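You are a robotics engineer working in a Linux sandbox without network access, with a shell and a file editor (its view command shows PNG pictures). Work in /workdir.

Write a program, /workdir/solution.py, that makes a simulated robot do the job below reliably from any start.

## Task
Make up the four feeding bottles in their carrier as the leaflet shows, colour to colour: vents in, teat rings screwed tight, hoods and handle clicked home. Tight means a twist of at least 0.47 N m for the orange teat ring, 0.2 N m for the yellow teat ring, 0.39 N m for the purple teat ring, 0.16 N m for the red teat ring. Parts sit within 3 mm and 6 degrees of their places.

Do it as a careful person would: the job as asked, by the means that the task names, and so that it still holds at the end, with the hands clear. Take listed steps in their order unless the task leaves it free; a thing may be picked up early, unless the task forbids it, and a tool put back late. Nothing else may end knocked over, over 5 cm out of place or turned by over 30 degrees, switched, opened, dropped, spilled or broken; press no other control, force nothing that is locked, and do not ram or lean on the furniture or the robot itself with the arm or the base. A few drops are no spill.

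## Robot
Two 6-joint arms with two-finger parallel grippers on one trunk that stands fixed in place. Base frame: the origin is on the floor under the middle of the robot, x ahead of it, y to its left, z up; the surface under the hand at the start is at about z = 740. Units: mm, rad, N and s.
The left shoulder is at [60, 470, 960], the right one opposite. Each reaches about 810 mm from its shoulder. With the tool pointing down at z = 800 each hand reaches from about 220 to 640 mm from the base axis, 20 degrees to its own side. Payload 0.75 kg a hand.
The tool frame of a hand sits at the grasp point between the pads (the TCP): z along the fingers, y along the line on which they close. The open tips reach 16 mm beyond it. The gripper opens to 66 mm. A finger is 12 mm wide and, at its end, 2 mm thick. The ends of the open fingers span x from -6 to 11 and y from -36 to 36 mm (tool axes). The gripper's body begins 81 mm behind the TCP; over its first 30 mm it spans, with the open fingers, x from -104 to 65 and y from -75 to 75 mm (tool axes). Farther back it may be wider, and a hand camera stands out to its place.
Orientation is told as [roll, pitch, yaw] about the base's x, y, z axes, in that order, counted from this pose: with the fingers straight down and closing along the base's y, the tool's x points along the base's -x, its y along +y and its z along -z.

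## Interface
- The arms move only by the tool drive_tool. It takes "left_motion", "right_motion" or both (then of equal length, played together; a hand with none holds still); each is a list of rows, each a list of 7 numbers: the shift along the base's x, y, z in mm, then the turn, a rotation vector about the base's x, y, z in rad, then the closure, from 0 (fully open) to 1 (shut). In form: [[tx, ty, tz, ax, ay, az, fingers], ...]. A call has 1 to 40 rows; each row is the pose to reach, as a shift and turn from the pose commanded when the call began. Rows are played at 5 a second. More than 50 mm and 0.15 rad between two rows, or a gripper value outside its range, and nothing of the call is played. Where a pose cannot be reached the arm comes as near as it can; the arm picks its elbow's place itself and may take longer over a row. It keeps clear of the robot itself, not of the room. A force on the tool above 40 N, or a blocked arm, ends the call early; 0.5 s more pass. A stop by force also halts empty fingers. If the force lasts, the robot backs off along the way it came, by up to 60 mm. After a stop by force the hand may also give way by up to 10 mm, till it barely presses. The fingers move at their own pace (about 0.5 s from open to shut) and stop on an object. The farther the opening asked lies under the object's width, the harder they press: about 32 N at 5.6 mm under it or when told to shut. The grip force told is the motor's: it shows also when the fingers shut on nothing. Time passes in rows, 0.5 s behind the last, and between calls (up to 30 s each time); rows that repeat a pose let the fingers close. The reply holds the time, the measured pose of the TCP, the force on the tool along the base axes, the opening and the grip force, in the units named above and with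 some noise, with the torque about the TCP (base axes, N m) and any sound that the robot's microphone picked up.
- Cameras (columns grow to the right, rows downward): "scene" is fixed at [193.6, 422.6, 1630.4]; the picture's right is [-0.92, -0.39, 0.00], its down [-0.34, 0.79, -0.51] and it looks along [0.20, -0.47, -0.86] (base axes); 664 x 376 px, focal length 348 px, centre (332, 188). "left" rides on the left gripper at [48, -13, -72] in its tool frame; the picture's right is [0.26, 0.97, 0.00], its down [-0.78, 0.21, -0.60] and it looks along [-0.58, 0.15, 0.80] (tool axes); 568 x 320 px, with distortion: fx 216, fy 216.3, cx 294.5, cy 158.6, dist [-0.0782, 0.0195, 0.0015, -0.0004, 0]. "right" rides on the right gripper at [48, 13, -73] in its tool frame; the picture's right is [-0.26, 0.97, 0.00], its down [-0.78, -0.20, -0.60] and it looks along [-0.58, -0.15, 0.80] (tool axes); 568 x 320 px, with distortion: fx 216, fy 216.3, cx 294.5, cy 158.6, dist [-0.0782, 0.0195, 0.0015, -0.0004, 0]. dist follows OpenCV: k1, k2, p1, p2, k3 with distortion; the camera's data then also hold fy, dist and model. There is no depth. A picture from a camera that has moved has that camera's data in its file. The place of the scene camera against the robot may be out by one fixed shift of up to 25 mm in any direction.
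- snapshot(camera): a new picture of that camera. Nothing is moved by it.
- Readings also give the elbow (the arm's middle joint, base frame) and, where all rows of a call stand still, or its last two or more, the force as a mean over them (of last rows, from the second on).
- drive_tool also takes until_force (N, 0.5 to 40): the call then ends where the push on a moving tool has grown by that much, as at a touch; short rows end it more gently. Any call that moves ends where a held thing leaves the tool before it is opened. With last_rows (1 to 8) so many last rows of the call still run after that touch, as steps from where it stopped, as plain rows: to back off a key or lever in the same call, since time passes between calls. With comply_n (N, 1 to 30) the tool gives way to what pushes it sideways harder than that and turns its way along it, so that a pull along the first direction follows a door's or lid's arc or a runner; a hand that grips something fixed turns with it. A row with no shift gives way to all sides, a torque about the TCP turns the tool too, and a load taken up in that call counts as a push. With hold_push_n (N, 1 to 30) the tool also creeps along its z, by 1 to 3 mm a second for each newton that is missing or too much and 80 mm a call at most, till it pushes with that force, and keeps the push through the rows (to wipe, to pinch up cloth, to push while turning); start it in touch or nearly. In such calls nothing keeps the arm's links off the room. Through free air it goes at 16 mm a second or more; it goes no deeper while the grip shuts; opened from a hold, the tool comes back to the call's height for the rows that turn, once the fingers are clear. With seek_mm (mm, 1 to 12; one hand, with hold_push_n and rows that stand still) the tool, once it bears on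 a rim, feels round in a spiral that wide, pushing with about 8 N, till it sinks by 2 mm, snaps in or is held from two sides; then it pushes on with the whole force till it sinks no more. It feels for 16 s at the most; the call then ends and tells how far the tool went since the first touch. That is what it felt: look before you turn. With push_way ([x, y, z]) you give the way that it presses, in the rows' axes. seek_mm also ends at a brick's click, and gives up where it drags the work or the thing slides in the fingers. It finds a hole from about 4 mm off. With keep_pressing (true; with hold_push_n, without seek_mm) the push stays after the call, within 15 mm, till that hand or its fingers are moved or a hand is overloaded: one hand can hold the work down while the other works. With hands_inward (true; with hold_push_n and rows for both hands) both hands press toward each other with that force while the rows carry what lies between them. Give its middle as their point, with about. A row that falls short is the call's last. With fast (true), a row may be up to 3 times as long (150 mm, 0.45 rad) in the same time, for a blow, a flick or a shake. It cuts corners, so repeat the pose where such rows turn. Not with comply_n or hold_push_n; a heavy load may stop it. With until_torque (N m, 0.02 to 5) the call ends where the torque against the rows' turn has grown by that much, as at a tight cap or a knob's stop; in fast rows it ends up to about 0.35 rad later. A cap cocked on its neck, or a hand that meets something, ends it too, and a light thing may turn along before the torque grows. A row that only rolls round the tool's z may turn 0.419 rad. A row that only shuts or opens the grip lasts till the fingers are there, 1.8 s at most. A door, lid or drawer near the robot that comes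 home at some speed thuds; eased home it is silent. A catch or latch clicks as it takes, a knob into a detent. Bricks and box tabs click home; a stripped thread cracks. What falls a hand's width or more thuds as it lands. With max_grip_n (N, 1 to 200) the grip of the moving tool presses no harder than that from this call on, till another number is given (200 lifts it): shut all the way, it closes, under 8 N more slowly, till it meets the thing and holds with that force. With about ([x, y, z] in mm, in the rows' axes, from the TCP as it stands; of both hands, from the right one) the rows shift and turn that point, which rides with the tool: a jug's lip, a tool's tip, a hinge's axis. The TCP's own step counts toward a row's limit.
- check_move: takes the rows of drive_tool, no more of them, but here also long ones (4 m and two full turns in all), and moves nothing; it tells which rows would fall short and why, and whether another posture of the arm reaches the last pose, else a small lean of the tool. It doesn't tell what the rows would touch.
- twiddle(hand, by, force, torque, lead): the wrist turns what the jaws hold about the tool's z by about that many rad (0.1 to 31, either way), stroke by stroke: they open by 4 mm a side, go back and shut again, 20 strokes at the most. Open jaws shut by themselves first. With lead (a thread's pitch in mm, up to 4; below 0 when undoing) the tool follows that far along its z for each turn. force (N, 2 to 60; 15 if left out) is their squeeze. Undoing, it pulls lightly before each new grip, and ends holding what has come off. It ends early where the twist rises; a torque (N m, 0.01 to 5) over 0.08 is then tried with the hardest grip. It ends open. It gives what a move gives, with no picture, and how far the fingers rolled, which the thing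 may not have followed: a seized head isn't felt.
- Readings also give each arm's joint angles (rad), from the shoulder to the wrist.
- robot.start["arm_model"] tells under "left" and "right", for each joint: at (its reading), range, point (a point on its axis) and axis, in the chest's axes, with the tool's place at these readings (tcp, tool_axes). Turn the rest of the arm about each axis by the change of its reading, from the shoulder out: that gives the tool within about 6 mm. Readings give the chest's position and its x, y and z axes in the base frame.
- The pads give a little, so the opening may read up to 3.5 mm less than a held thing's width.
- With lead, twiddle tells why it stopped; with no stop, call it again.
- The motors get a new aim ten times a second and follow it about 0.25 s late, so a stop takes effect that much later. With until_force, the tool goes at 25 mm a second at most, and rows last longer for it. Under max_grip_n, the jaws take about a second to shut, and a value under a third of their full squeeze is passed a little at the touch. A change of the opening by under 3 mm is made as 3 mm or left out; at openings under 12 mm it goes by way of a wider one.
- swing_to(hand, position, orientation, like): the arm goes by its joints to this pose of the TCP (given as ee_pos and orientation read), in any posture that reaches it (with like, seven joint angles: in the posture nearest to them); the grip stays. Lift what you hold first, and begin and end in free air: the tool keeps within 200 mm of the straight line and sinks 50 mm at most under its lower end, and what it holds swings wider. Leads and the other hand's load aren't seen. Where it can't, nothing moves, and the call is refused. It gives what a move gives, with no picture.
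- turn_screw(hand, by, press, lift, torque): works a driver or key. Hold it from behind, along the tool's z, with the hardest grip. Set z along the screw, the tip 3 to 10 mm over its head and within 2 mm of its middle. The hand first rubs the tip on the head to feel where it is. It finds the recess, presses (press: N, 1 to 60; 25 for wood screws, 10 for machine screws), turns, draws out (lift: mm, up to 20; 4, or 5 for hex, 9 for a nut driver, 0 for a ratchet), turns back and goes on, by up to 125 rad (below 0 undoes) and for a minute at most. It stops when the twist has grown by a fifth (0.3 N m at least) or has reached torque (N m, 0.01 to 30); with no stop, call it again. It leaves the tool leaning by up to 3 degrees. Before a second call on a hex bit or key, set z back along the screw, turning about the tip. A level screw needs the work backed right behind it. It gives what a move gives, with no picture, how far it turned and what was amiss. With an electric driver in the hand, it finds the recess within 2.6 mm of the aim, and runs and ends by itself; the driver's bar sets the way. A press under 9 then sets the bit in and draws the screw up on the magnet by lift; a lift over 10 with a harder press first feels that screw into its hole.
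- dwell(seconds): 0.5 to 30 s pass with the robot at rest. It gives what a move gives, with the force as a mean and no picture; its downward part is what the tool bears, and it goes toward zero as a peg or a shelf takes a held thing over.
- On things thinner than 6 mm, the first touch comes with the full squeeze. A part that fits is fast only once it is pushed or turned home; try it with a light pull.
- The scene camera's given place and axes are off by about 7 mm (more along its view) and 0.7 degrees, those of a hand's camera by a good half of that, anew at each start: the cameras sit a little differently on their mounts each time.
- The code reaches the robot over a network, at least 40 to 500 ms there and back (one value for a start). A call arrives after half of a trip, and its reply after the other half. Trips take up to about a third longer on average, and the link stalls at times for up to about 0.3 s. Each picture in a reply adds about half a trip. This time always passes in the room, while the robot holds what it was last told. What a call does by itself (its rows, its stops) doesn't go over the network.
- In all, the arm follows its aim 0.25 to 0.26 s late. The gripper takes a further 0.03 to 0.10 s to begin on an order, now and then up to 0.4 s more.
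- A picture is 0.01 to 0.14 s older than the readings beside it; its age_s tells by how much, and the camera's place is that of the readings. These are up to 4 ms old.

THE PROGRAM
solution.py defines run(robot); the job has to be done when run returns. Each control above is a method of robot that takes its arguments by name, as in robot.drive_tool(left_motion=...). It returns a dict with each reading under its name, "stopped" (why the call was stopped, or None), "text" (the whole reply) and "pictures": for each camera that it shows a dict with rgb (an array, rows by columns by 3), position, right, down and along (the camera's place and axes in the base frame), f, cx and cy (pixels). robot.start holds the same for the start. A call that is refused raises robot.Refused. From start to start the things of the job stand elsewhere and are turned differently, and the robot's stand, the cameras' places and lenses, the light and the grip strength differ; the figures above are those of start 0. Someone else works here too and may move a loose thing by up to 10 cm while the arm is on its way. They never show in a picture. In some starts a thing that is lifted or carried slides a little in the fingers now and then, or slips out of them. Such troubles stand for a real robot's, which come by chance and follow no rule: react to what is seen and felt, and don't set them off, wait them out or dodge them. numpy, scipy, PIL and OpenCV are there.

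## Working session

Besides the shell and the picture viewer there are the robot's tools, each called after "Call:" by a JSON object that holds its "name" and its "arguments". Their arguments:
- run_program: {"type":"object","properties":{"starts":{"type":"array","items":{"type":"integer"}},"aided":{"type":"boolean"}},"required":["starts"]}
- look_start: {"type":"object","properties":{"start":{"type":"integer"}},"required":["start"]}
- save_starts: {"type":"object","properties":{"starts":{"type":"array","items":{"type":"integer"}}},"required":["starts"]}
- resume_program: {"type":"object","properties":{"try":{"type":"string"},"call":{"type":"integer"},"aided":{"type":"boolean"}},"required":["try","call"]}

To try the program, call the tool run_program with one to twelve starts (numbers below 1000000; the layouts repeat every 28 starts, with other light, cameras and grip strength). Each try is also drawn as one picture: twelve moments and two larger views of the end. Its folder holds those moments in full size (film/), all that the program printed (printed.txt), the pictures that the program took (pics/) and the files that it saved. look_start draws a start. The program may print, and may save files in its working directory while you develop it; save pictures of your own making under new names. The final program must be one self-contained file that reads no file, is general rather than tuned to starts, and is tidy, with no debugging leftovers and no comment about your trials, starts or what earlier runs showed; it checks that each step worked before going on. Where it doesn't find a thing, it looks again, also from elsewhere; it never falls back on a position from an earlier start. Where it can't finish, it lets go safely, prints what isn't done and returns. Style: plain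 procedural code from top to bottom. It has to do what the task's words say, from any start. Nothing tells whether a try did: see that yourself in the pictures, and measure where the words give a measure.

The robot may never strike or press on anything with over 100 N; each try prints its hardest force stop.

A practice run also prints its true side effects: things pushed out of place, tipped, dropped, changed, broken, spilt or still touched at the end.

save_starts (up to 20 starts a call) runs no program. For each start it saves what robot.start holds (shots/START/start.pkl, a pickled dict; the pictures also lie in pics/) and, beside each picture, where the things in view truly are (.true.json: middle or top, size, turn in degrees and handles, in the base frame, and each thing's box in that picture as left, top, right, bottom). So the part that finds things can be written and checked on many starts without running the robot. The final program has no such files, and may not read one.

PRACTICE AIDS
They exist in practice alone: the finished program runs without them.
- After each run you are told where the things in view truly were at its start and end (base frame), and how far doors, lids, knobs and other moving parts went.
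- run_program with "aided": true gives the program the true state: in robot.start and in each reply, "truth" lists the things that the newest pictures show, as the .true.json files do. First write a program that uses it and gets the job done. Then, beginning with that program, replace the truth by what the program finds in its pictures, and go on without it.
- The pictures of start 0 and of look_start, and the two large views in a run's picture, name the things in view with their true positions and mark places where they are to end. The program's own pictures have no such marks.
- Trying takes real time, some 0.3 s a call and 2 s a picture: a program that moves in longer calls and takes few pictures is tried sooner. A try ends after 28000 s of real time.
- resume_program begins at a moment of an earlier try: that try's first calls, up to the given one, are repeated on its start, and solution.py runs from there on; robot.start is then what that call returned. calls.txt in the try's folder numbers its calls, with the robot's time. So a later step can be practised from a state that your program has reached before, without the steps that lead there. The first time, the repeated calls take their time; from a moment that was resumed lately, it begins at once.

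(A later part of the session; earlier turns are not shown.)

```bash
cd /workdir/dev; cat p4_find.py p5_plan.py
```

```text
# ---------------------------------------------------------------- finding things

# How a thing can come to rest: the tilt of its axis and the height of its foot over the floor.
RESTS = {'socket': [(0, 0)], 'bottle': [(0, 0), (1.571, 24.8)], 'vent': [(0, 0), (1.39, 5)], 'ring': [(0, 0), (1.85, 23)],
         'hood': [(0, 0), (3.142, 48), (1.65, 22.5)], 'handle': [(0, 0), (1.571, 8)]}
# How unsure the pose of a thing is: held, slid in the fingers, just set on its seat, and not sitting right.
IN_HAND = np.array([2.0, 0.4, 2.0, 0.6, 2.5, 0.6])
SLID = np.array([12.0, 1.0, 12.0, 1.2, 9.0, 1.2])
SEATED = np.array([1.0, 1.0, 2.0, 2.0, 2.0, 3.0])
UNSEATED = np.array([4.0, 4.0, 3.0, 5.0, 5.0, 5.0])


def upright(thing):
    return where(thing)[2, 2] > 0.95


def lies(thing):
    return thing['on'] is None and not upright(thing)


def doubt(thing, xy):
    """How unsure the pose of a loose thing is when its place is known to xy."""
    if thing['kind'] == 'handle' or not upright(thing):
        tilt = 1.5 if upright(thing) else 6.0
        return np.array([xy, xy, tilt / 2, tilt, tilt, min(xy, 15) + 3])
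    return standing(xy, xy * 0.6 if thing['kind'] == 'carrier' else 0.0)


def refit(view, thing, pose, sigma):
    """Tries a new pose for a thing, which is kept if the picture bears it out."""
    saved, P, on, supports = save_state(), S['P'].copy(), thing['on'], [(t['support'], t['shown']) for t in S['things']]
    put(thing, on if on in HANDS else None, pose, np.zeros(6))
    loosen(thing, sigma if np.ndim(sigma) else doubt(thing, sigma))
    absorb(view, family(thing))
    if max(t['support'] for t in family(thing)) > (0.7 if on in HANDS else 0.55):
        thing['lost'] = False
        return True
    S['P'], thing['on'] = P, on
    set_state(saved, np.zeros(len(P)))
    for t, (support, shown) in zip(S['things'], supports):
        t['support'], t['shown'] = support, shown
    return False


def lay_down(thing):
    """Takes into account that a lying thing touches the table or a tray."""
    T = where(thing)
    balls = lining(thing, T)
    heights = balls[:, 2] - balls[:, 3] - floor_under(balls[:, :3])
    lowest = heights.argmin()
    J = (lever(balls[lowest, :3] - T[:3, 3]) @ thing_jacobian(thing))[2]
    gain = S['P'] @ J / (J @ S['P'] @ J + 2.5 ** 2 + max(heights[lowest], 0) ** 2)
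    set_state(save_state(), -gain * heights[lowest])
    S['P'] -= np.outer(gain, J @ S['P'])


def point_right(view, bottle):
    """A bottle's band looks the same from both ends; the long end is where the picture is pale."""
    poses = where(bottle), where(bottle) @ frame(142.7 * UP, rot_y(np.pi))
    a, b = ((render(view, [(None, bottle['pieces'][0], pose)])[1] >= 0) & (view['open'] > 0) for pose in poses)
    pale = [view['small'][SHADES.index('white')][mask] for mask in (a & ~b, b & ~a)]
    if min(map(len, pale)) > 40 and pale[1].mean() > pale[0].mean() + 0.25:
        put(bottle, None, poses[1], doubt(bottle, 3))


def best_rest(view, blob, kind, colour, shade, anyhow):
    """The pose at which a kind of thing best explains a patch of colour, and how well."""
    pieces = shape(kind, colour)
    tinted = pieces[0]['profile'][np.nonzero(pieces[0]['shades'] == shade)[0][:, None] + (0, 1)].reshape(-1, 2)
    middle = apply(pieces[0]['place'], (0, 0, np.average(tinted[:, 1], weights=tinted[:, 0] + 1)))
    centre = np.argwhere(blob).mean(0)[::-1] * STRIDE
    reach = 4 + 0.25 * STRIDE * np.ptp(np.argwhere(blob), axis=0).max()
    best = (0.0, None)
    for tilt, height in RESTS[kind][:None if anyhow else 1]:
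        for yaw in np.arange(0, 6.28, 0.262) if 0 < tilt < 3 else np.arange(0, 3.14, 0.262) if kind == 'handle' else [0.0]:
            R = rot_z(yaw) @ rot_y(tilt)
            level, uv = floor_under(on_level(view, centre, TRAY + 20)) + height + R[2] @ middle, centre
            for _ in range(3):
                pose = frame(on_level(view, uv, level) - R @ middle, R)
                mask = render(view, [(None, part, pose @ part['place']) for part in pieces])[1] == shade
                if not 0.3 < (mask * view['open']).sum() / blob.sum() < 3:
                    break
                score, shift, share = match_mask(view, mask, shade, reach)
                uv = uv + shift
                if share > 0.6 and score - 0.08 * (tilt > 0) > best[0]:
                    best = (score - 0.08 * (tilt > 0), frame(on_level(view, uv, level) - R @ middle, R))
                if norm(shift) < 5 or score < 0.4:
                    break
    return best


def on_a_tray(view, point):
    if 'trays' not in view:
        view['trays'] = np.zeros(view['open'].shape, np.uint8)
        green = cv2.morphologyEx(np.uint8(view['small'][SHADES.index('green')] > 0.5), cv2.MORPH_CLOSE, np.ones((5, 5), np.uint8))
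        for contour in cv2.findContours(green, cv2.RETR_EXTERNAL, cv2.CHAIN_APPROX_SIMPLE)[0]:
            if cv2.contourArea(contour) > 400:
                cv2.fillConvexPoly(view['trays'], cv2.convexHull(contour), 1)
    return sample(view['trays'].astype(np.float32), pixels(view, point[None]) / STRIDE)[0] > 0.3


def off_the_leaflet(point):
    """The leaflet's drawings look like parts that stand behind it."""
    x, y, _ = apply(inverse(S['desk']), point)
    return x < (175 if abs(y) < 260 else 280)


def wanted_kinds(colour):
    """The kinds of thing of a colour whose place isn't known."""
    counts = {'vent': 4, 'handle': 1} if colour is None else {'bottle': 1, 'ring': 1, 'hood': 1}
    kinds = [kind for kind, n in counts.items() if sum(not t['lost'] for t in things(kind, colour)) < n]
    return kinds + ['socket'] * (colour is not None and all(t['lost'] for t in things('carrier')))


def carrier_pose(sockets):
    """The pose of the carrier that fits at least three of the sockets found."""
    best = (2, None)
    for colour, a in sockets:
        for other, b in sockets:
            if other != colour:
                d, e = b - a, np.subtract(SOCKETS[other], SOCKETS[colour])
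                R = rot_z(np.arctan2(d[1], d[0]) - np.arctan2(e[1], e[0]))
                pose = frame(np.r_[((a + b) / 2)[:2] - R[:2, :2] @ (SOCKETS[colour] + e / 2), TABLE], R)
                best = max(best, (len({c for c, p in sockets if norm(apply(pose, (*SOCKETS[c], 0)) - p) < 14}), pose), key=lambda o: o[0])
    return best[1]


def enter(view, kind, colour, pose):
    """Takes up a thing that was found, as a new one or as the lost one."""
    lost = [t for t in things(kind, colour) if t['lost']]
    if lost:
        thing = min(lost, key=lambda t: norm(where(t)[:3, 3] - pose[:3, 3]))
        if refit(view, thing, pose, 12.0):
            loosen(thing, np.r_[3 * UP, 0, 0, 0])
        return
    thing = add_thing(kind, colour, pose, np.zeros(6))
    if not refit(view, thing, pose, 12.0 if 'desk' in S else 40.0):
        drop_thing(thing)


def find_on_seats(view):
    """A lost part may have fallen onto what it belongs on."""
    for kind, under, seat in (('bottle', 'carrier', None), ('vent', 'bottle', VENT_SEAT), ('ring', 'bottle', shifted(RING_SEAT, 5 * UP)),
                              ('hood', 'ring', shifted(HOOD_SEAT, 3 * UP))):
        for thing, base in product(things(kind), things(under)):
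            free = under == 'carrier' or thing['colour'] in (None, base['colour']) and not (part_on(base, kind) or part_on(base, 'ring'))
            if thing['lost'] and free and upright(base) and not root_of(base)['lost']:
                pose = where(base) @ (socket_seat(thing['colour']) if seat is None else seat)
                if refit(view, thing, pose, np.array([1.5, 1.5, 2.5, 4, 4, 0])):
                    put(thing, base, where(thing), SEATED)


def discover(view):
    """Looks for missing things among the patches of colour that nothing explains."""
    find_on_seats(view)
    if not any(wanted_kinds(colour) for colour in COLOURS + (None,)):
        return
    bodies = bodies_of([t for t in S['things'] if not t['lost']])
    shades = render(view, bodies)[1]
    sockets = []
    for shade, colour in enumerate(COLOURS + (None,)):
        explained = cv2.dilate(np.uint8(shades == shade), np.ones((5, 5), np.uint8))
        count, labels = cv2.connectedComponents(np.uint8(view['small'][shade] * view['open'] > 0.5) * (1 - explained))
        found = []
        for blob in (labels == k for k in range(1, count) if wanted_kinds(colour)):
            spot = on_level(view, np.argwhere(blob).mean(0)[::-1] * STRIDE, TRAY + 30)
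            if blob.sum() >= 14 and 150 < spot[0] < 900 and abs(spot[1]) < 750:
                sight = spot - camera(view)[:3, 3]
                close = norm(sight) < 520 and unit(sight)[2] < -0.42
                fits = [(*best_rest(view, blob, kind, colour, shade, close and ('desk' in S or kind == 'vent')), kind)
                        for kind in wanted_kinds(colour)]
                found.append(max(fits, key=lambda fit: fit[0]))
        for score, pose, kind in sorted((fit for fit in found if fit[0] > 0.45), key=lambda fit: -fit[0]):
            if kind == 'socket':
                sockets.append((colour, pose[:3, 3]))
            elif kind in wanted_kinds(colour):
                foot = apply(pose, (0, 0, 50 * (kind == 'vent')))
                if off_the_leaflet(foot) if 'desk' in S else on_a_tray(view, foot):
                    enter(view, kind, colour, pose)
    pose = carrier_pose(sockets)
    if pose is not None:
        enter(view, 'carrier', None, pose)


def look(hand):
    """Takes a picture with a hand's camera and brings all that it shows up to date."""
    view = make_view(hand, S['robot'].snapshot(camera=hand)['pictures'][hand])
    for arm in HANDS:
        forget_posture(arm)
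    if S[hand]['mounted'] < 2 and view['opening'] > 63:
        S[hand]['mounted'] += calibrate_mount(view)
    for thing in S['things']:
        if thing['on'] is None or thing['on'] in HANDS:
            loosen(thing, 0.03 * doubt(thing, 5) if thing['on'] is None else 0.15 * IN_HAND)
    absorb(view, S['things'])
    for thing in S['things'][:]:
        support = max(t['support'] for t in family(thing))
        if support > 0.5:
            thing['lost'] = False
        elif thing['shown'] and support < 0.3 and thing['on'] is None:
            thing['lost'] = not (refit(view, thing, where(thing), 5.0) or refit(view, thing, where(thing), 35.0))
        elif thing['shown'] and support < (0.3 if thing['on'] == hand else 0.5) and thing['on'] in HANDS:
            for turn, sigma in ((0, 2 * IN_HAND), *product((0, 0.17, -0.17, 0.35, -0.35, 0.7, -0.7), [SLID])):
                if refit(view, thing, tool(thing['on']) @ frame(R=rot_y(turn)) @ thing['pose'], sigma):
                    break
    discover(view)
    for thing in S['things']:
        if lies(thing) and thing['support'] > 0.5:
            lay_down(thing)
            if thing['kind'] == 'bottle':
                point_right(view, thing)
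    return view


# ---------------------------------------------------------------- room to move

# Balls (x, y, z, radius) in the tool's axes; a finger's y counts from its pad.
FINGER = np.array([(0, 1.2, 14.5, 2), (6.5, 1.2, 14.5, 2), (-1.5, 2.5, 8, 3), (7, 2.5, 8, 3), (-2.5, 4.5, 0, 4.8), (7, 4.5, 0, 4.8),
                   (-4.5, 7.5, -10, 7), (8, 7.5, -10, 7), (-7, 11, -22, 9), (10, 11, -22, 9), (-11, 15, -36, 11), (13, 15, -36, 11),
                   (-13, 16, -52, 13), (14, 16, -52, 13)])
PALM = np.array([(x, y, -87, 20) for x in (-8, 8) for y in range(-60, 61, 24)]
                + [(x, y, z, 17) for x, z in ((-96.5, -110.8), (-78.3, -119.2)) for y in (-10, 10)]
                + [(-52, 0, -120, 16), (-18, 0, -118, 27), (5, 0, -120, 27), (0, 0, -155, 38), (0, 0, -185, 46)])
LENS = np.array([(53, 15, -81, 15), (35, 10, -87, 10)])
# Balls along the forearm: the share of the way from the wrist to the elbow, and the radius.
FOREARM = np.array([(0, 50), (0.13, 46), (0.27, 42), (0.42, 37), (0.56, 35), (0.71, 35), (0.85, 35), (1, 35)])
LEVERS = np.array([450, 450, 400, 150, 200, 110])
AZIMUTHS = np.radians(np.arange(0, 360, 5))
BACK = 60.0


def solids_of(some):
    rows = [np.zeros((0, 9))]
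    for thing in some:
        T = where(thing)
        rows.append(np.c_[apply(T, thing['bulk'][:, :3]), thing['bulk'][:, 3:6] @ T[:3, :3].T, thing['bulk'][:, 6:]])
    return np.concatenate(rows)


def lining(thing, pose):
    """Balls that line a thing and its riders at a pose."""
    balls = []
    for row in solids_of(family(thing)):
        axes, r = swing(UP, row[3:6]), min(row[6], 8.0)
        around = [heading(a) * (row[6] - r) for a in np.arange(0, 6.28, 0.785 if row[6] > 10 else 7)]
        along = np.linspace(-1, 1, 2 + int(row[7] / 12)) * max(row[7] - 0.7 * r, 0)
        X = np.array([row[:3] + axes @ (out + UP * z) for out in around for z in along])
        balls.append(np.c_[apply(pose @ inverse(where(thing)), X), np.full(len(X), r)])
    return np.concatenate(balls)


def load_balls(hand):
    """The balls of what a hand holds, in the tool's axes."""
    return lining(held_by(hand), held_by(hand)['pose']) if held_by(hand) else np.zeros((0, 4))


def arm_balls(hand, q, opening, load=np.zeros((0, 4))):
    """The balls of the fingers, the hand, its load and the forearm for a list of postures."""
    fingers = FINGER + np.broadcast_to(opening, len(q))[:, None, None] * np.array([0, 0.5, 0, 0])
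    rigid = np.concatenate([PALM, LENS * (1, np.sign(S[hand]['mount'][1, 3]), 1, 1), load])
    balls = np.concatenate([fingers, fingers * (1, -1, 1, 1), np.broadcast_to(rigid, (len(q), *rigid.shape))], 1)
    T = true_tool(hand, q)
    balls[..., :3] = balls[..., :3] @ T[:, :3, :3].transpose(0, 2, 1) + T[:, None, :3, 3]
    error = S[hand]['error']
    elbow, wrist = (apply(foot_error(hand, error), X)[:, None] for X in links(hand, q + error[:6] * CRAD)[:2])
    forearm = wrist + FOREARM[:, :1] * (elbow - wrist)
    return np.concatenate([balls, np.concatenate([forearm, np.tile(FOREARM[:, 1:], (len(q), 1, 1))], 2)], 1)


def arm_solids(hand, more=None):
    """The room that an arm takes up now and, with some to spare, in more postures."""
    balls = arm_balls(hand, S[hand]['q'][None], S[hand]['opening'])[0]
    if more is not None:
        balls = np.concatenate([balls, *arm_balls(hand, np.array(more), OPEN) + (0, 0, 0, 25)])
    return np.c_[balls[:, :3], np.tile((0, 0, 1, 0, 0), (len(balls), 1)), balls[:, 3]]


def solids_but(*some):
    """The room that all other things take up; the tall handle, which may lean, is given more."""
    apart = [t for thing in some if thing for t in family(thing)]
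    return np.concatenate([solids_of([t]) + np.r_[np.zeros(8), 8 * (t['kind'] == 'handle')] for t in S['things'] if not among(t, apart)]
                          + [np.zeros((0, 9))])


def gaps(balls, solids):
    """The gap between each ball and the nearest solid."""
    X, r, gap = balls[:, :3], balls[:, 3], np.full(len(balls), 30.0)
    reach = np.hypot(solids[:, 6], solids[:, 7]) + solids[:, 8] + 30
    for row, size in zip(solids, reach):
        near = np.nonzero(np.abs(X[:, 1] - row[1]) < size + r)[0]
        near = near[np.abs(X[near] - row[:3]).max(1) < size + r[near]]
        if len(near):
            d = X[near] - row[:3]
            along = d @ row[3:6]
            a, b = np.sqrt(np.maximum((d * d).sum(1) - along ** 2, 0)) - row[6], np.abs(along) - row[7]
            distance = np.hypot(np.maximum(a, 0), np.maximum(b, 0)) + np.minimum(np.maximum(a, b), 0) - row[8] - r[near]
            gap[near] = np.minimum(gap[near], distance)
    return gap


def clearance(hand, q, opening, solids, load=np.zeros((0, 4))):
    """For each posture: the least gap to the solids, the table, the leaflet, what may lie beside the work, and the robot's plate."""
    balls = arm_balls(hand, q, opening, load).reshape(-1, 4)
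    X = balls[:, :3]
    if 'desk' in S:
        x, y, z = apply(inverse(S['desk']), X).T
        sides = apply(inverse(S['desk']), [t['pose'][:3, 3] for t in S['things'] if t['on'] is None] + [tool(hand)[:3, 3]])[:, 1]
        beside = np.minimum(max(480, sides.max() + 140) - y, y - min(-480, sides.min() - 140))
        room = np.minimum.reduce([X[:, 2] - floor_under(X), 0.85 * (170 + 0.6 * z - x), np.maximum.reduce([beside, z - 110, -200 - x])])
    else:
        room = X[:, 2] - TRAY - 200
    room = np.minimum(room, np.maximum(X[:, 0] - 212, X[:, 2] - 828))
    return np.minimum(room - balls[:, 3], gaps(balls, solids)).reshape(len(q), -1).min(1)


def strain(q):
    """How awkward a posture is; infinite where it leaves no room for corrections."""
    _, shoulder, elbow, forearm, wrist, roll = np.moveaxis(q, -1, 0)
    good = (shoulder < 1.15) & (elbow > 0.55) & (elbow < 2.85) & (np.abs(forearm) < 2.6) & (np.abs(roll) < 2.8)
    good &= (wrist > -1.7) & (wrist < 2.08) & (np.abs(wrist) > 0.25)
    return np.where(good, 2 * ramp(elbow, 0.9, 0.5) + ramp(np.abs(wrist), 0.6, 0.2) + 0.15 * forearm ** 2 + 0.05 * roll ** 2, np.inf)


def postures(hand, lines):
    """For lines of tool poses: the joint angles along each on the better side of the wrist, and the strain."""
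    q = np.array([joints_for(hand, lines, side) for side in (1, -1)])
    cost = np.where(np.abs(q - q[:, :, :1]).max((2, 3)) < 0.9, strain(q).max(2), np.inf)
    return q[cost.argmin(0), np.arange(len(lines))], cost.min(0)


def backed(T, by):
    return shifted(T, -by * T[..., :3, 2])


def lift_for(thing, pose, berth=None):
    """How far a thing at this pose has to rise to be free of what it stands in; the long handle also of what stands around it."""
    if pose[2, 2] < 0.9:
        return 45.0
    rows, berth = solids_but(thing), berth or (45 if thing['kind'] == 'handle' else 3)
    around = (np.abs(rows[:, 5]) > 0.9) & (np.linalg.norm(rows[:, :2] - pose[:2, 3], axis=1) < rows[:, 6] + berth)
    return max([25.0, *(rows[around, 2] + rows[around, 7] - pose[2, 3] + 12)])


def rate(hand, thing, pose, tools, wide, width):
    """The cost of taking or leaving a thing at a pose, for each tool pose (in its axes), and the postures of its lines."""
    T, lift = pose @ tools, lift_for(thing, pose)
    lines = np.stack([backed(T, BACK * k / 3) for k in range(4)] + [shifted(T, UP * lift * k / 3) for k in (1, 2, 3)], 1)
    q, cost = postures(hand, lines)
    wide, width = np.broadcast_to(wide, len(T)), np.broadcast_to(width, len(T))
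    actual = thing['on'], thing['pose']
    thing['on'], thing['pose'] = None, pose
    without = solids_but(thing)
    with_it = np.concatenate([without, solids_of(family(thing))])
    thing['on'], thing['pose'] = actual
    gap = np.full(len(T), 30.0)
    for k in range(7):
        good = np.nonzero(np.isfinite(cost) & (gap > -3))[0]
        if len(good):
            here = clearance(hand, q[good, k], wide[good] if k < 4 else width[good], with_it if k < 4 else without)
            gap[good] = np.minimum(gap[good], here)
    return np.where(gap > -3, cost + 8 * np.exp(-np.maximum(gap, 0) / 3) + 20 * ramp(gap, 0.5, -3), np.inf), q


def legs(a, b):
    """Postures from a to b, such that no other joint moves while the wrist passes its straight position."""
    if a[4] * b[4] > 0:
        return [b]
    middle = a + (b - a) * a[4] / (a[4] - b[4])
    return [np.r_[middle[:4], np.copysign(0.25, q[4]), middle[5]] for q in (a, b)] + [b]


def route(hand, goal):
    """Postures through which the arm gets to the goal without touching anything; None if there are none."""
    start, held, random = S[hand]['q'], held_by(hand), S['random']
    solids, load = np.concatenate([solids_but(held), arm_solids(OTHER[hand])]), load_balls(hand)
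    opening = S[hand]['opening'] if held else max(S[hand]['opening'], OPEN * (1 - S[hand]['closure']))
    ends = np.array([start, goal])
    given = clearance(hand, ends, opening, solids, load) - 1.5
    axis = held['pose'][:3, 2] if held else UP
    level = min(true_tool(hand, ends)[:, 2, :3] @ axis) - 0.45 if held and held['kind'] == 'bottle' else -2
    nodes = [start, goal]
    for q in ends:
        T = true_tool(hand, q)
        inward = unit((S[hand]['shoulder'] - T[:3, 3]) * (1, 1, 0))
        for rise, back in ((50, 0), (100, 0), (170, 0), (15, 80), (80, 50), (170, 80), (260, 120)):
            nodes.append(joints_for(hand, shifted(T, UP * rise + inward * back), q[4]))
    nodes += [joints_for(hand, grasp_pose(S[hand]['shoulder'] + 330 * heading(S[hand]['sign'] * q[0]) + UP * 130, S[hand]['sign'] * q[0], 0.3), 1)
              for q in ends]
    if level > 0:
        # With the forearm about level, the wrist can swing an upright bottle from one side to the other.
        nodes += [np.array([q[0], lean, 1.85 - lean, side, bend, -side])
                  for q, lean, side, bend in product(ends, (0.75, 0.3), (1.57, -1.57), (-1.3, -0.3, 0.3, 1.3))]
    nodes = nodes[:2] + [q for q in nodes[2:] if np.isfinite(strain(q)) and true_tool(hand, q)[2, :3] @ axis >= level]

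    def least_gap(a, b):
        """The least gap on the way from a to b, but for those that are given near the ends."""
        stops = [a] + legs(a, b)
        q = np.concatenate([np.linspace(a, b, 2 + int(norm((b - a) * LEVERS) / 18)) for a, b in zip(stops, stops[1:])])
        if (true_tool(hand, q)[:, 2, :3] @ axis < level).any():
            return -np.inf
        gap = clearance(hand, q, opening, solids, load)
        return gap[gap < (given + 0.2 * np.linalg.norm((q[:, None] - ends) * LEVERS, axis=2)).min(1)].min(initial=np.inf)

    def scattered(n):
        """Postures somewhere above the straight way, with a bottle held upright, and others near those known."""
        noise = random.normal(0, 0.4, (2, n, 6)) * random.uniform(0.2, 1, (2, n, 1)) * (0.5, 0.5, 0.7, 1.5, 1, 2)
        q = start + random.random((n, 1)) * (goal - start) + noise[0]
        T = shifted(true_tool(hand, q), UP * random.uniform(0, 200, (n, 1)))
        if level > 0:
            T[:, :3, :3] = [swing(R @ axis, UP) @ R for R in T[:, :3, :3]]
        q = random.permutation(np.r_[joints_for(hand, T, q[:, 4]), np.array(nodes)[random.integers(len(nodes), size=n)] + noise[1]])
        return q[np.isfinite(strain(q)) & (true_tool(hand, q)[:, 2, :3] @ axis >= level)]

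    known = {}
    for margin, extra in ((20, 0), (18, 20), (10, 10), (10, 30), (4, 0), (4, 50)):
        more = scattered(10 + 4 * extra)
        nodes += list(more[clearance(hand, more, opening, solids, load) > margin][:extra])
        wrists = np.array(nodes)[:, 4]
        lengths = np.linalg.norm((np.array(nodes)[:, None] - nodes) * LEVERS, axis=2) + 60 + 200 * (np.outer(wrists, wrists) < 0)
        for (a, b), gap in known.items():
            if gap < margin:
                lengths[a, b] = lengths[b, a] = np.inf
        for _ in range(150):
            distance, before = dijkstra(lengths, indices=1, return_predecessors=True)
            if not np.isfinite(distance[0]):
                break
            path = [0]
            while path[-1] != 1:
                path.append(before[path[-1]])
            for a, b in zip(path, path[1:]):
                if (a, b) not in known:
                    known[a, b] = least_gap(nodes[a], nodes[b])
                if known[a, b] < margin:
                    lengths[a, b] = lengths[b, a] = np.inf
                    break
            else:
                return [q for a, b in zip(path, path[1:]) for q in legs(nodes[a], nodes[b])]
    return None


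def tool_axes(azimuth, tilt, flip=0):
    """The fingers close level; they point down and, by tilt, toward the azimuth. The camera is behind unless flipped."""
    return rot_z(azimuth) @ rot_y(-np.asarray(tilt)) @ DOWN_TOOL @ rot_z(np.pi * np.asarray(flip))


def grasp_pose(point, azimuth, tilt):
    return frame(point, tool_axes(azimuth, tilt))


def viewpoint(hand, target, distance, direction, others=None):
    """A posture from which the camera has the target in the open part of its picture, about along the direction."""
    azimuth, tilt, flip = (a.ravel() for a in np.meshgrid(AZIMUTHS[::3], np.radians(np.arange(-30, 81, 10)), (0, 1)))
    R, mount = tool_axes(azimuth, tilt, flip), S[hand]['mount']
    ray = mount[:3, :3] @ unit((0, -0.36, 1))
    solids = np.concatenate([solids_but(held_by(hand)), arm_solids(OTHER[hand], others)])
    for scale in (1, 1.25, 1.55):
        q, cost = postures(hand, frame(target - R @ (mount[:3, 3] + scale * distance * ray), R)[:, None])
        q = q[:, 0]
        cost = cost + 6 * np.arccos(np.clip(R @ ray @ unit(direction), -1, 1)) + 0.3 * np.abs(q - S[hand]['q']).sum(1)
        order = np.argsort(cost)[:min(60, np.isfinite(cost).sum())]
        free = order[clearance(hand, q[order], OPEN, solids, load_balls(hand)) > 25] if len(order) else order
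        if len(free):
            return q[free[0]]
    return None
```

```bash
cd /workdir/dev; cat p6_motion.py p7_survey.py
```

```text
# ---------------------------------------------------------------- moving

STIFFNESS = np.array([43.0, 250.0, 230.0, 40.0, 40.0, 10.0])


def sag(hand, q):
    """How far gravity pulls each joint from its command."""
    upper, fore = np.sin(q[1] + S[hand]['bend']), np.sin(q[1] + q[2])
    out, side, _ = rot_z(-S[hand]['sign'] * q[0]) @ forward(hand, q)[:3, 2]
    return np.array([0, 17.5 * upper + 9.3 * fore + 5.1 * out, 10.4 * fore + 3 * out, 12 * side * fore * S[hand]['sign'], 5 * out, 0]) / 1000


def slack(hand, q):
    """How far friction lets each joint stand behind its command."""
    return np.array([0.0062, 0.004 + 0.44 * abs(sag(hand, q)[1]), 0.0092, 0.0033, 0.003, 0.0048])


def give(hand, q, force):
    """The lead of the command at which the tool presses with a force."""
    here = forward(hand, q)[:3, 3]
    return np.array([(forward(hand, q + step)[:3, 3] - here) @ force for step in np.eye(6) * 1e-3]) / STIFFNESS


def between(A, B, share):
    return nudged(A, twist(A, B) * share)


def track(hand, waypoints, step):
    """Joint readings, one set for each row, that lead the true tool along straight lines through the waypoints."""
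    A, path = tool(hand), [S[hand]['q']]
    for B in waypoints:
        d = twist(A, B)
        n = int(max(1, np.ceil(norm(d[:3]) / step), np.ceil(norm(d[3:]) * CRAD / 0.12)))
        for k in range(1, n + 1):
            path.append(joints_for(hand, between(A, B, k / n), path[-1][4]))
        A = B
    return path[1:]


def aims_for(hand, path):
    """The commands that make the joints follow a path: each leads its joint by the slack."""
    q, aims = S[hand]['q'], []
    lag = np.clip(S[hand]['lag'], -1.6 * slack(hand, q), 1.6 * slack(hand, q))
    for target in path:
        way = np.where(np.abs(target - q) > 0.0012, np.sign(target - q), 0)
        near = np.abs(target - S[hand]['q']) < 0.012
        lag = np.where(way != 0, way * np.maximum(0.9 * slack(hand, target), way * lag * near), lag)
        q = np.where(way != 0, target, q)
        aims.append(q + lag - sag(hand, q))
    return aims


def command(hand):
    arm = S[hand]
    return arm['q'] + arm['lag'] - sag(hand, arm['q'])


def paced(hand, aims):
    """The aims with as many put between them as the rows' limits ask for."""
    rows = [command(hand)]
    for aim in aims:
        start, n = rows[-1], 1
        while True:
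            steps = start + np.linspace(0, 1, n + 1)[:, None] * (aim - start)
            poses = forward(hand, steps)
            d = np.array([twist(A, B) for A, B in zip(poses, poses[1:])])
            only_rolls = np.abs(aim - start)[:5].max() < 1e-6
            if np.linalg.norm(d[:, :3], axis=1).max() < 48 and np.linalg.norm(d[:, 3:], axis=1).max() < (40 if only_rolls else 14.5):
                break
            n += 1
        rows.extend(steps[1:])
    return rows[1:]


def order(control, hand, aim, /, **arguments):
    """Sends a call that leaves a hand's joints commanded to an aim. Tells whether it ran to its end."""
    commands = {OTHER[hand]: command(OTHER[hand]), hand: aim}
    try:
        reply = take_readings(getattr(S['robot'], control)(**arguments))
    except S['robot'].Refused:
        return False
    S['snapped'] |= any(sound in reply['text'].partition('heard:')[2] for sound in ('snap', 'click'))
    done = not reply['stopped'] and 'out of reach' not in reply['text']
    for h in HANDS:
        holding(h)
        known = h != hand or (done and aim is not None)
        S[h]['lag'] = commands[h] - S[h]['q'] + sag(h, S[h]['q']) if known else np.zeros(6)
    return done and not bumped()


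def bumped():
    return bool(S['reply']['stopped']) or 'leant on' in S['reply']['text']


def drive(hand, aims, **options):
    aims = paced(hand, aims)
    for part in (aims[k:k + 40] for k in range(0, len(aims), 40)):
        now = forward(hand, command(hand))
        rows = [[*map(float, twist(now, forward(hand, q)) * np.repeat([1, CRAD], 3)), S[hand]['closure']] for q in part]
        if not order('drive_tool', hand, part[-1], **{hand + '_motion': rows}, **options):
            return False
    return True


def swing_wrist(hand, q):
    aim = q - sag(hand, q)
    T = forward(hand, aim)
    return order('swing_to', hand, aim, hand=hand, position=T[:3, 3].tolist(), like=np.insert(aim, 2, 0).tolist(),
                 orientation=Rotation.from_matrix(T[:3, :3] @ DOWN_TOOL).as_euler('xyz').tolist())


def follow(hand, path, free=True, **options):
    """Leads the joints through postures. In free air each joint that moved is known to trail by its slack."""
    arm = S[hand]
    last = path[-1] - ([arm['q']] + path)[-2]
    done = drive(hand, aims_for(hand, path + path[-1:]), **options)
    if free and done:
        arm['lag'] += 0.4 * (np.abs(last) > 0.006) * (np.sign(last) * slack(hand, arm['q']) - arm['lag'])
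    return done


def move(hand, *waypoints, step=25.0, **options):
    """Moves the tool on short straight lines."""
    path = track(hand, waypoints, step)
    limits = S[hand]['limits']
    if np.abs(np.diff([S[hand]['q']] + path, axis=0)).max() > 0.7 or norm(twist(tool(hand), waypoints[-1])[:3]) > 240:
        return False
    return follow(hand, [np.clip(q, limits[:, 0] + (0.03, 0.03, 0.25, 0.03, 0.03, 0.03), limits[:, 1] - 0.03) for q in path], **options)


def settle(hand, T, within=0.8, tries=3):
    """Corrects the tool's pose a few times; gives the distance that is left."""
    for _ in range(tries):
        d = twist(tool(hand), T)
        if (norm(d[:3]) < within and norm(d[3:]) < within) or not move(hand, T):
            break
    return norm(twist(tool(hand), T)[:3])


def ease(hand):
    """Takes back a command that has run ahead of a hand which touches something."""
    arm = S[hand]
    limit = slack(hand, arm['q'])
    if (np.abs(arm['lag']) > 2.5 * limit).any():
        drive(hand, [arm['q'] + np.clip(arm['lag'], -limit, limit) - sag(hand, arm['q'])] * 2)


def set_opening(hand, opening):
    """The opening that the fingers take with the next move."""
    S[hand]['closure'] = float(np.clip(1 - opening / OPEN, 0, 1))


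def set_grip(hand, opening, **options):
    set_opening(hand, opening)
    return drive(hand, [command(hand)], **options)


def travel(hand, goal):
    """Takes the arm to a posture on a free way."""
    for _ in range(8):
        path = None if goal is None else route(hand, goal)
        if path is None:
            return False
        start = S[hand]['q']
        while path:
            n = next((k for k, q in enumerate(path) if q[4] * S[hand]['q'][4] < 0), len(path))
            done = follow(hand, [q for q in path[:n] for _ in range(2)][:-1]) if n else swing_wrist(hand, path[0])
            if bumped():
                return False
            if not done or np.abs(S[hand]['q'] - path[max(n - 1, 0)]).max() > 0.15:
                break
            path = path[max(n, 1):]
        else:
            return True
        if norm(S[hand]['q'] - start) < 0.05:
            break
    return False


def lean_on(hand, q, force, rows=3):
    """Presses with a force on what the tool touches in posture q."""
    start = command(hand)
    aim = q - sag(hand, q) + give(hand, q, force)
    return drive(hand, [start + (aim - start) * min(k / rows, 1) for k in range(1, rows + 3)])


def push_home(hand, T, forces):
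    """Presses straight down ever harder with the tool at this pose, until something is heard to snap in."""
    shift = np.zeros(3)
    for force in forces:
        if S['snapped'] or not lean_on(hand, joints_for(hand, shifted(T, shift), S[hand]['q'][4]), -force * UP):
            break
        shift = np.clip(shift + 0.7 * (T - tool(hand))[:3, 3] * (1, 1, 0), -5, 5)
    lean_on(hand, joints_for(hand, T, S[hand]['q'][4]), 0 * UP)
    return S['snapped']


def outward(hand, point):
    d = point - S[hand]['shoulder']
    return np.arctan2(d[1], d[0])


def view_from(hand, target, distance, turn, lean):
    """Looks at a point from a distance, if it can; the sight line leans away from the shoulder and is turned about the vertical."""
    direction = heading(outward(hand, target) + turn) * np.sin(lean) - UP * np.cos(lean)
    return look(hand) if travel(hand, viewpoint(hand, np.asarray(target, float), distance, direction)) else None


# ---------------------------------------------------------------- getting to know the table

def begin(robot):
    start = robot.start
    S.clear()
    S.update(robot=robot, things=[], snapped=False, frictions=[0.12], random=np.random.default_rng(0), P=np.diag(np.tile(ARM_SIGMA, 2) ** 2))
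    for hand in HANDS:
        S[hand] = make_arm(start, hand)
        S[hand]['mount'] = inverse(read_pose(start, hand)) @ picture_pose(start['pictures'][hand])
    take_readings(start)


def middle_of(kinds, otherwise):
    places = [where(t)[:3, 3] for kind in kinds for t in things(kind) if not t['lost']]
    return np.r_[np.mean(places, 0)[:2] if places else otherwise, TRAY + 30]


def missing(kinds):
    return [kind for colour in COLOURS + (None,) for kind in wanted_kinds(colour) if kind in kinds]


def add_tray(side, kinds, views):
    """Lays a tray under its rows of parts, then moves it till the pictures show green inside its rim and none outside."""
    rows = [np.array([where(t)[:3, 3] for t in things(kind)]) for kind in kinds]
    along = np.linalg.svd(np.concatenate([row - row.mean(0) for row in rows]))[2][0]
    R = rot_z(np.arctan2(-along[0] * np.sign(along[1]), abs(along[1])))
    pose = frame((*np.mean([row.mean(0) - R[:, 0] * ROWS[kind] for row, kind in zip(rows, kinds)], 0)[:2], TRAY), R)
    out = np.repeat(rot_z(np.arange(4) * np.pi / 2)[..., 0], 15, 0)
    rim = (out + np.cross(UP, out) * np.tile(np.linspace(-0.85, 0.85, 15), 4)[:, None]) * (110, 140, 0) + 4 * UP
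    for step in (5.0, 2.0, 1.0) if views else ():
        x, y, yaw = step * np.mgrid[-3:4, -3:4, -3:4].reshape(3, -1)
        poses = pose @ frame(np.c_[x, y, 0 * x], rot_z(yaw / 150))
        X = (rim + np.array([-1, 1])[:, None, None, None] * (step + 1.5) * out) @ poses[:, :3, :3].transpose(0, 2, 1) + poses[:, None, :3, 3]
        inside, outside = sum(sample(view['maps'][SHADES.index('green')], pixels(view, X)).sum(-1) for view in views)
        pose = poses[(inside - outside).argmax()]
    return add_thing('tray', side, pose, np.zeros(6))


def survey():
    """Finds the parts, and with them the errors of both arms."""
    groups = {'left': ('bottle', 'vent'), 'right': ('ring', 'hood', 'handle')}
    views = []
    for sweep in range(4):
        for hand in HANDS[::-1]:
            side = S[hand]['shoulder'][1] / abs(S[hand]['shoulder'][1])
            if sweep and not missing(groups[hand] + ('socket',)):
                continue
            wander = np.random.default_rng(sweep).uniform(-1, 1, 3) * (sweep > 0)
            for kinds, y, turn, lean in ((groups[hand], 280, 0.0, 0.4), (groups[hand], 280, 0.8, 0.55), (groups[hand], 280, -0.8, 0.3),
                                         (('carrier',), 20, -0.4, 0.5), (('carrier',), 20, 0.5, 0.8), (groups[hand], 280, 0.2, 0.75)):
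                target = middle_of(kinds, (450, side * y + 20)) + 60 * wander * (1, 1, 0)
                views.append(view_from(hand, target, 360, side * turn + wander[2], lean))
        if not missing(set(RESTS) - {'vent'}):
            break
    else:
        return False
    views = [view for view in views if view]
    trays = [where(add_tray('left', ('bottle',), views)), where(add_tray('right', ('ring', 'hood'), views))]
    across = trays[0][:3, 3] - trays[1][:3, 3]
    S['desk'] = frame((*where(the('carrier'))[:2, 3], TRAY), rot_z(np.arctan2(-across[0], across[1]) + 0.05))
    return True


def nearer_hand(point):
    return min(HANDS, key=lambda hand: norm(S[hand]['shoulder'] - point))


def rest(hand):
    """Takes a hand up and to its own side."""
    shoulder = S[hand]['shoulder']
    inward = -0.35 * np.sign(shoulder[1])
    return travel(hand, joints_for(hand, grasp_pose(shoulder + 290 * heading(inward) + UP * 110, inward, 0.25), 1))


def inspect(thing):
    """Looks at a loose thing from close by and from two sides; it counts as lost if it doesn't look as it should."""
    supports = []
    for turn in (0.8, -0.8, 0.0):
        point = apply(where(thing), UP * thing['bulk'][-1, 2] / 2)
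        hand = nearer_hand(point)
        if held_by(hand):
            hand = OTHER[hand]
        loosen(thing, doubt(thing, 4))
        if view_from(hand, point, 240, turn, 0.4):
            supports.append(thing['support'])
        if len(supports) > 1 and supports[-1] > 0.6:
            return
    thing['lost'] |= max(supports, default=1) < 0.55


def search(found, near):
    """With empty hands, looks round a point and then over the whole table, till found() says that it is enough."""
    sweep = [apply(S['desk'], (x, y, 20)) for x in (-20, 130, -110) for y in (0, 220, -220, 440, -440)]
    for hand in () if found() else HANDS:
        put_down(hand)
    stops = [(near, turn, lean) for turn, lean in ((0, 0.3), (1.0, 0.6), (-1.0, 0.6))]
    stops += [(point, turn, 0.35) for turn in (0, 1.2) for point in sorted(sweep, key=lambda p: norm(p - near))]
    for point, turn, lean in stops:
        if found():
            break
        hand = nearer_hand(point)
        if norm(tool(OTHER[hand])[:3, 3] - point) < 300:
            rest(OTHER[hand])
        if not held_by(hand):
            view_from(hand, np.r_[point[:2], TRAY + 40], 320, turn, lean)
    return found()
```

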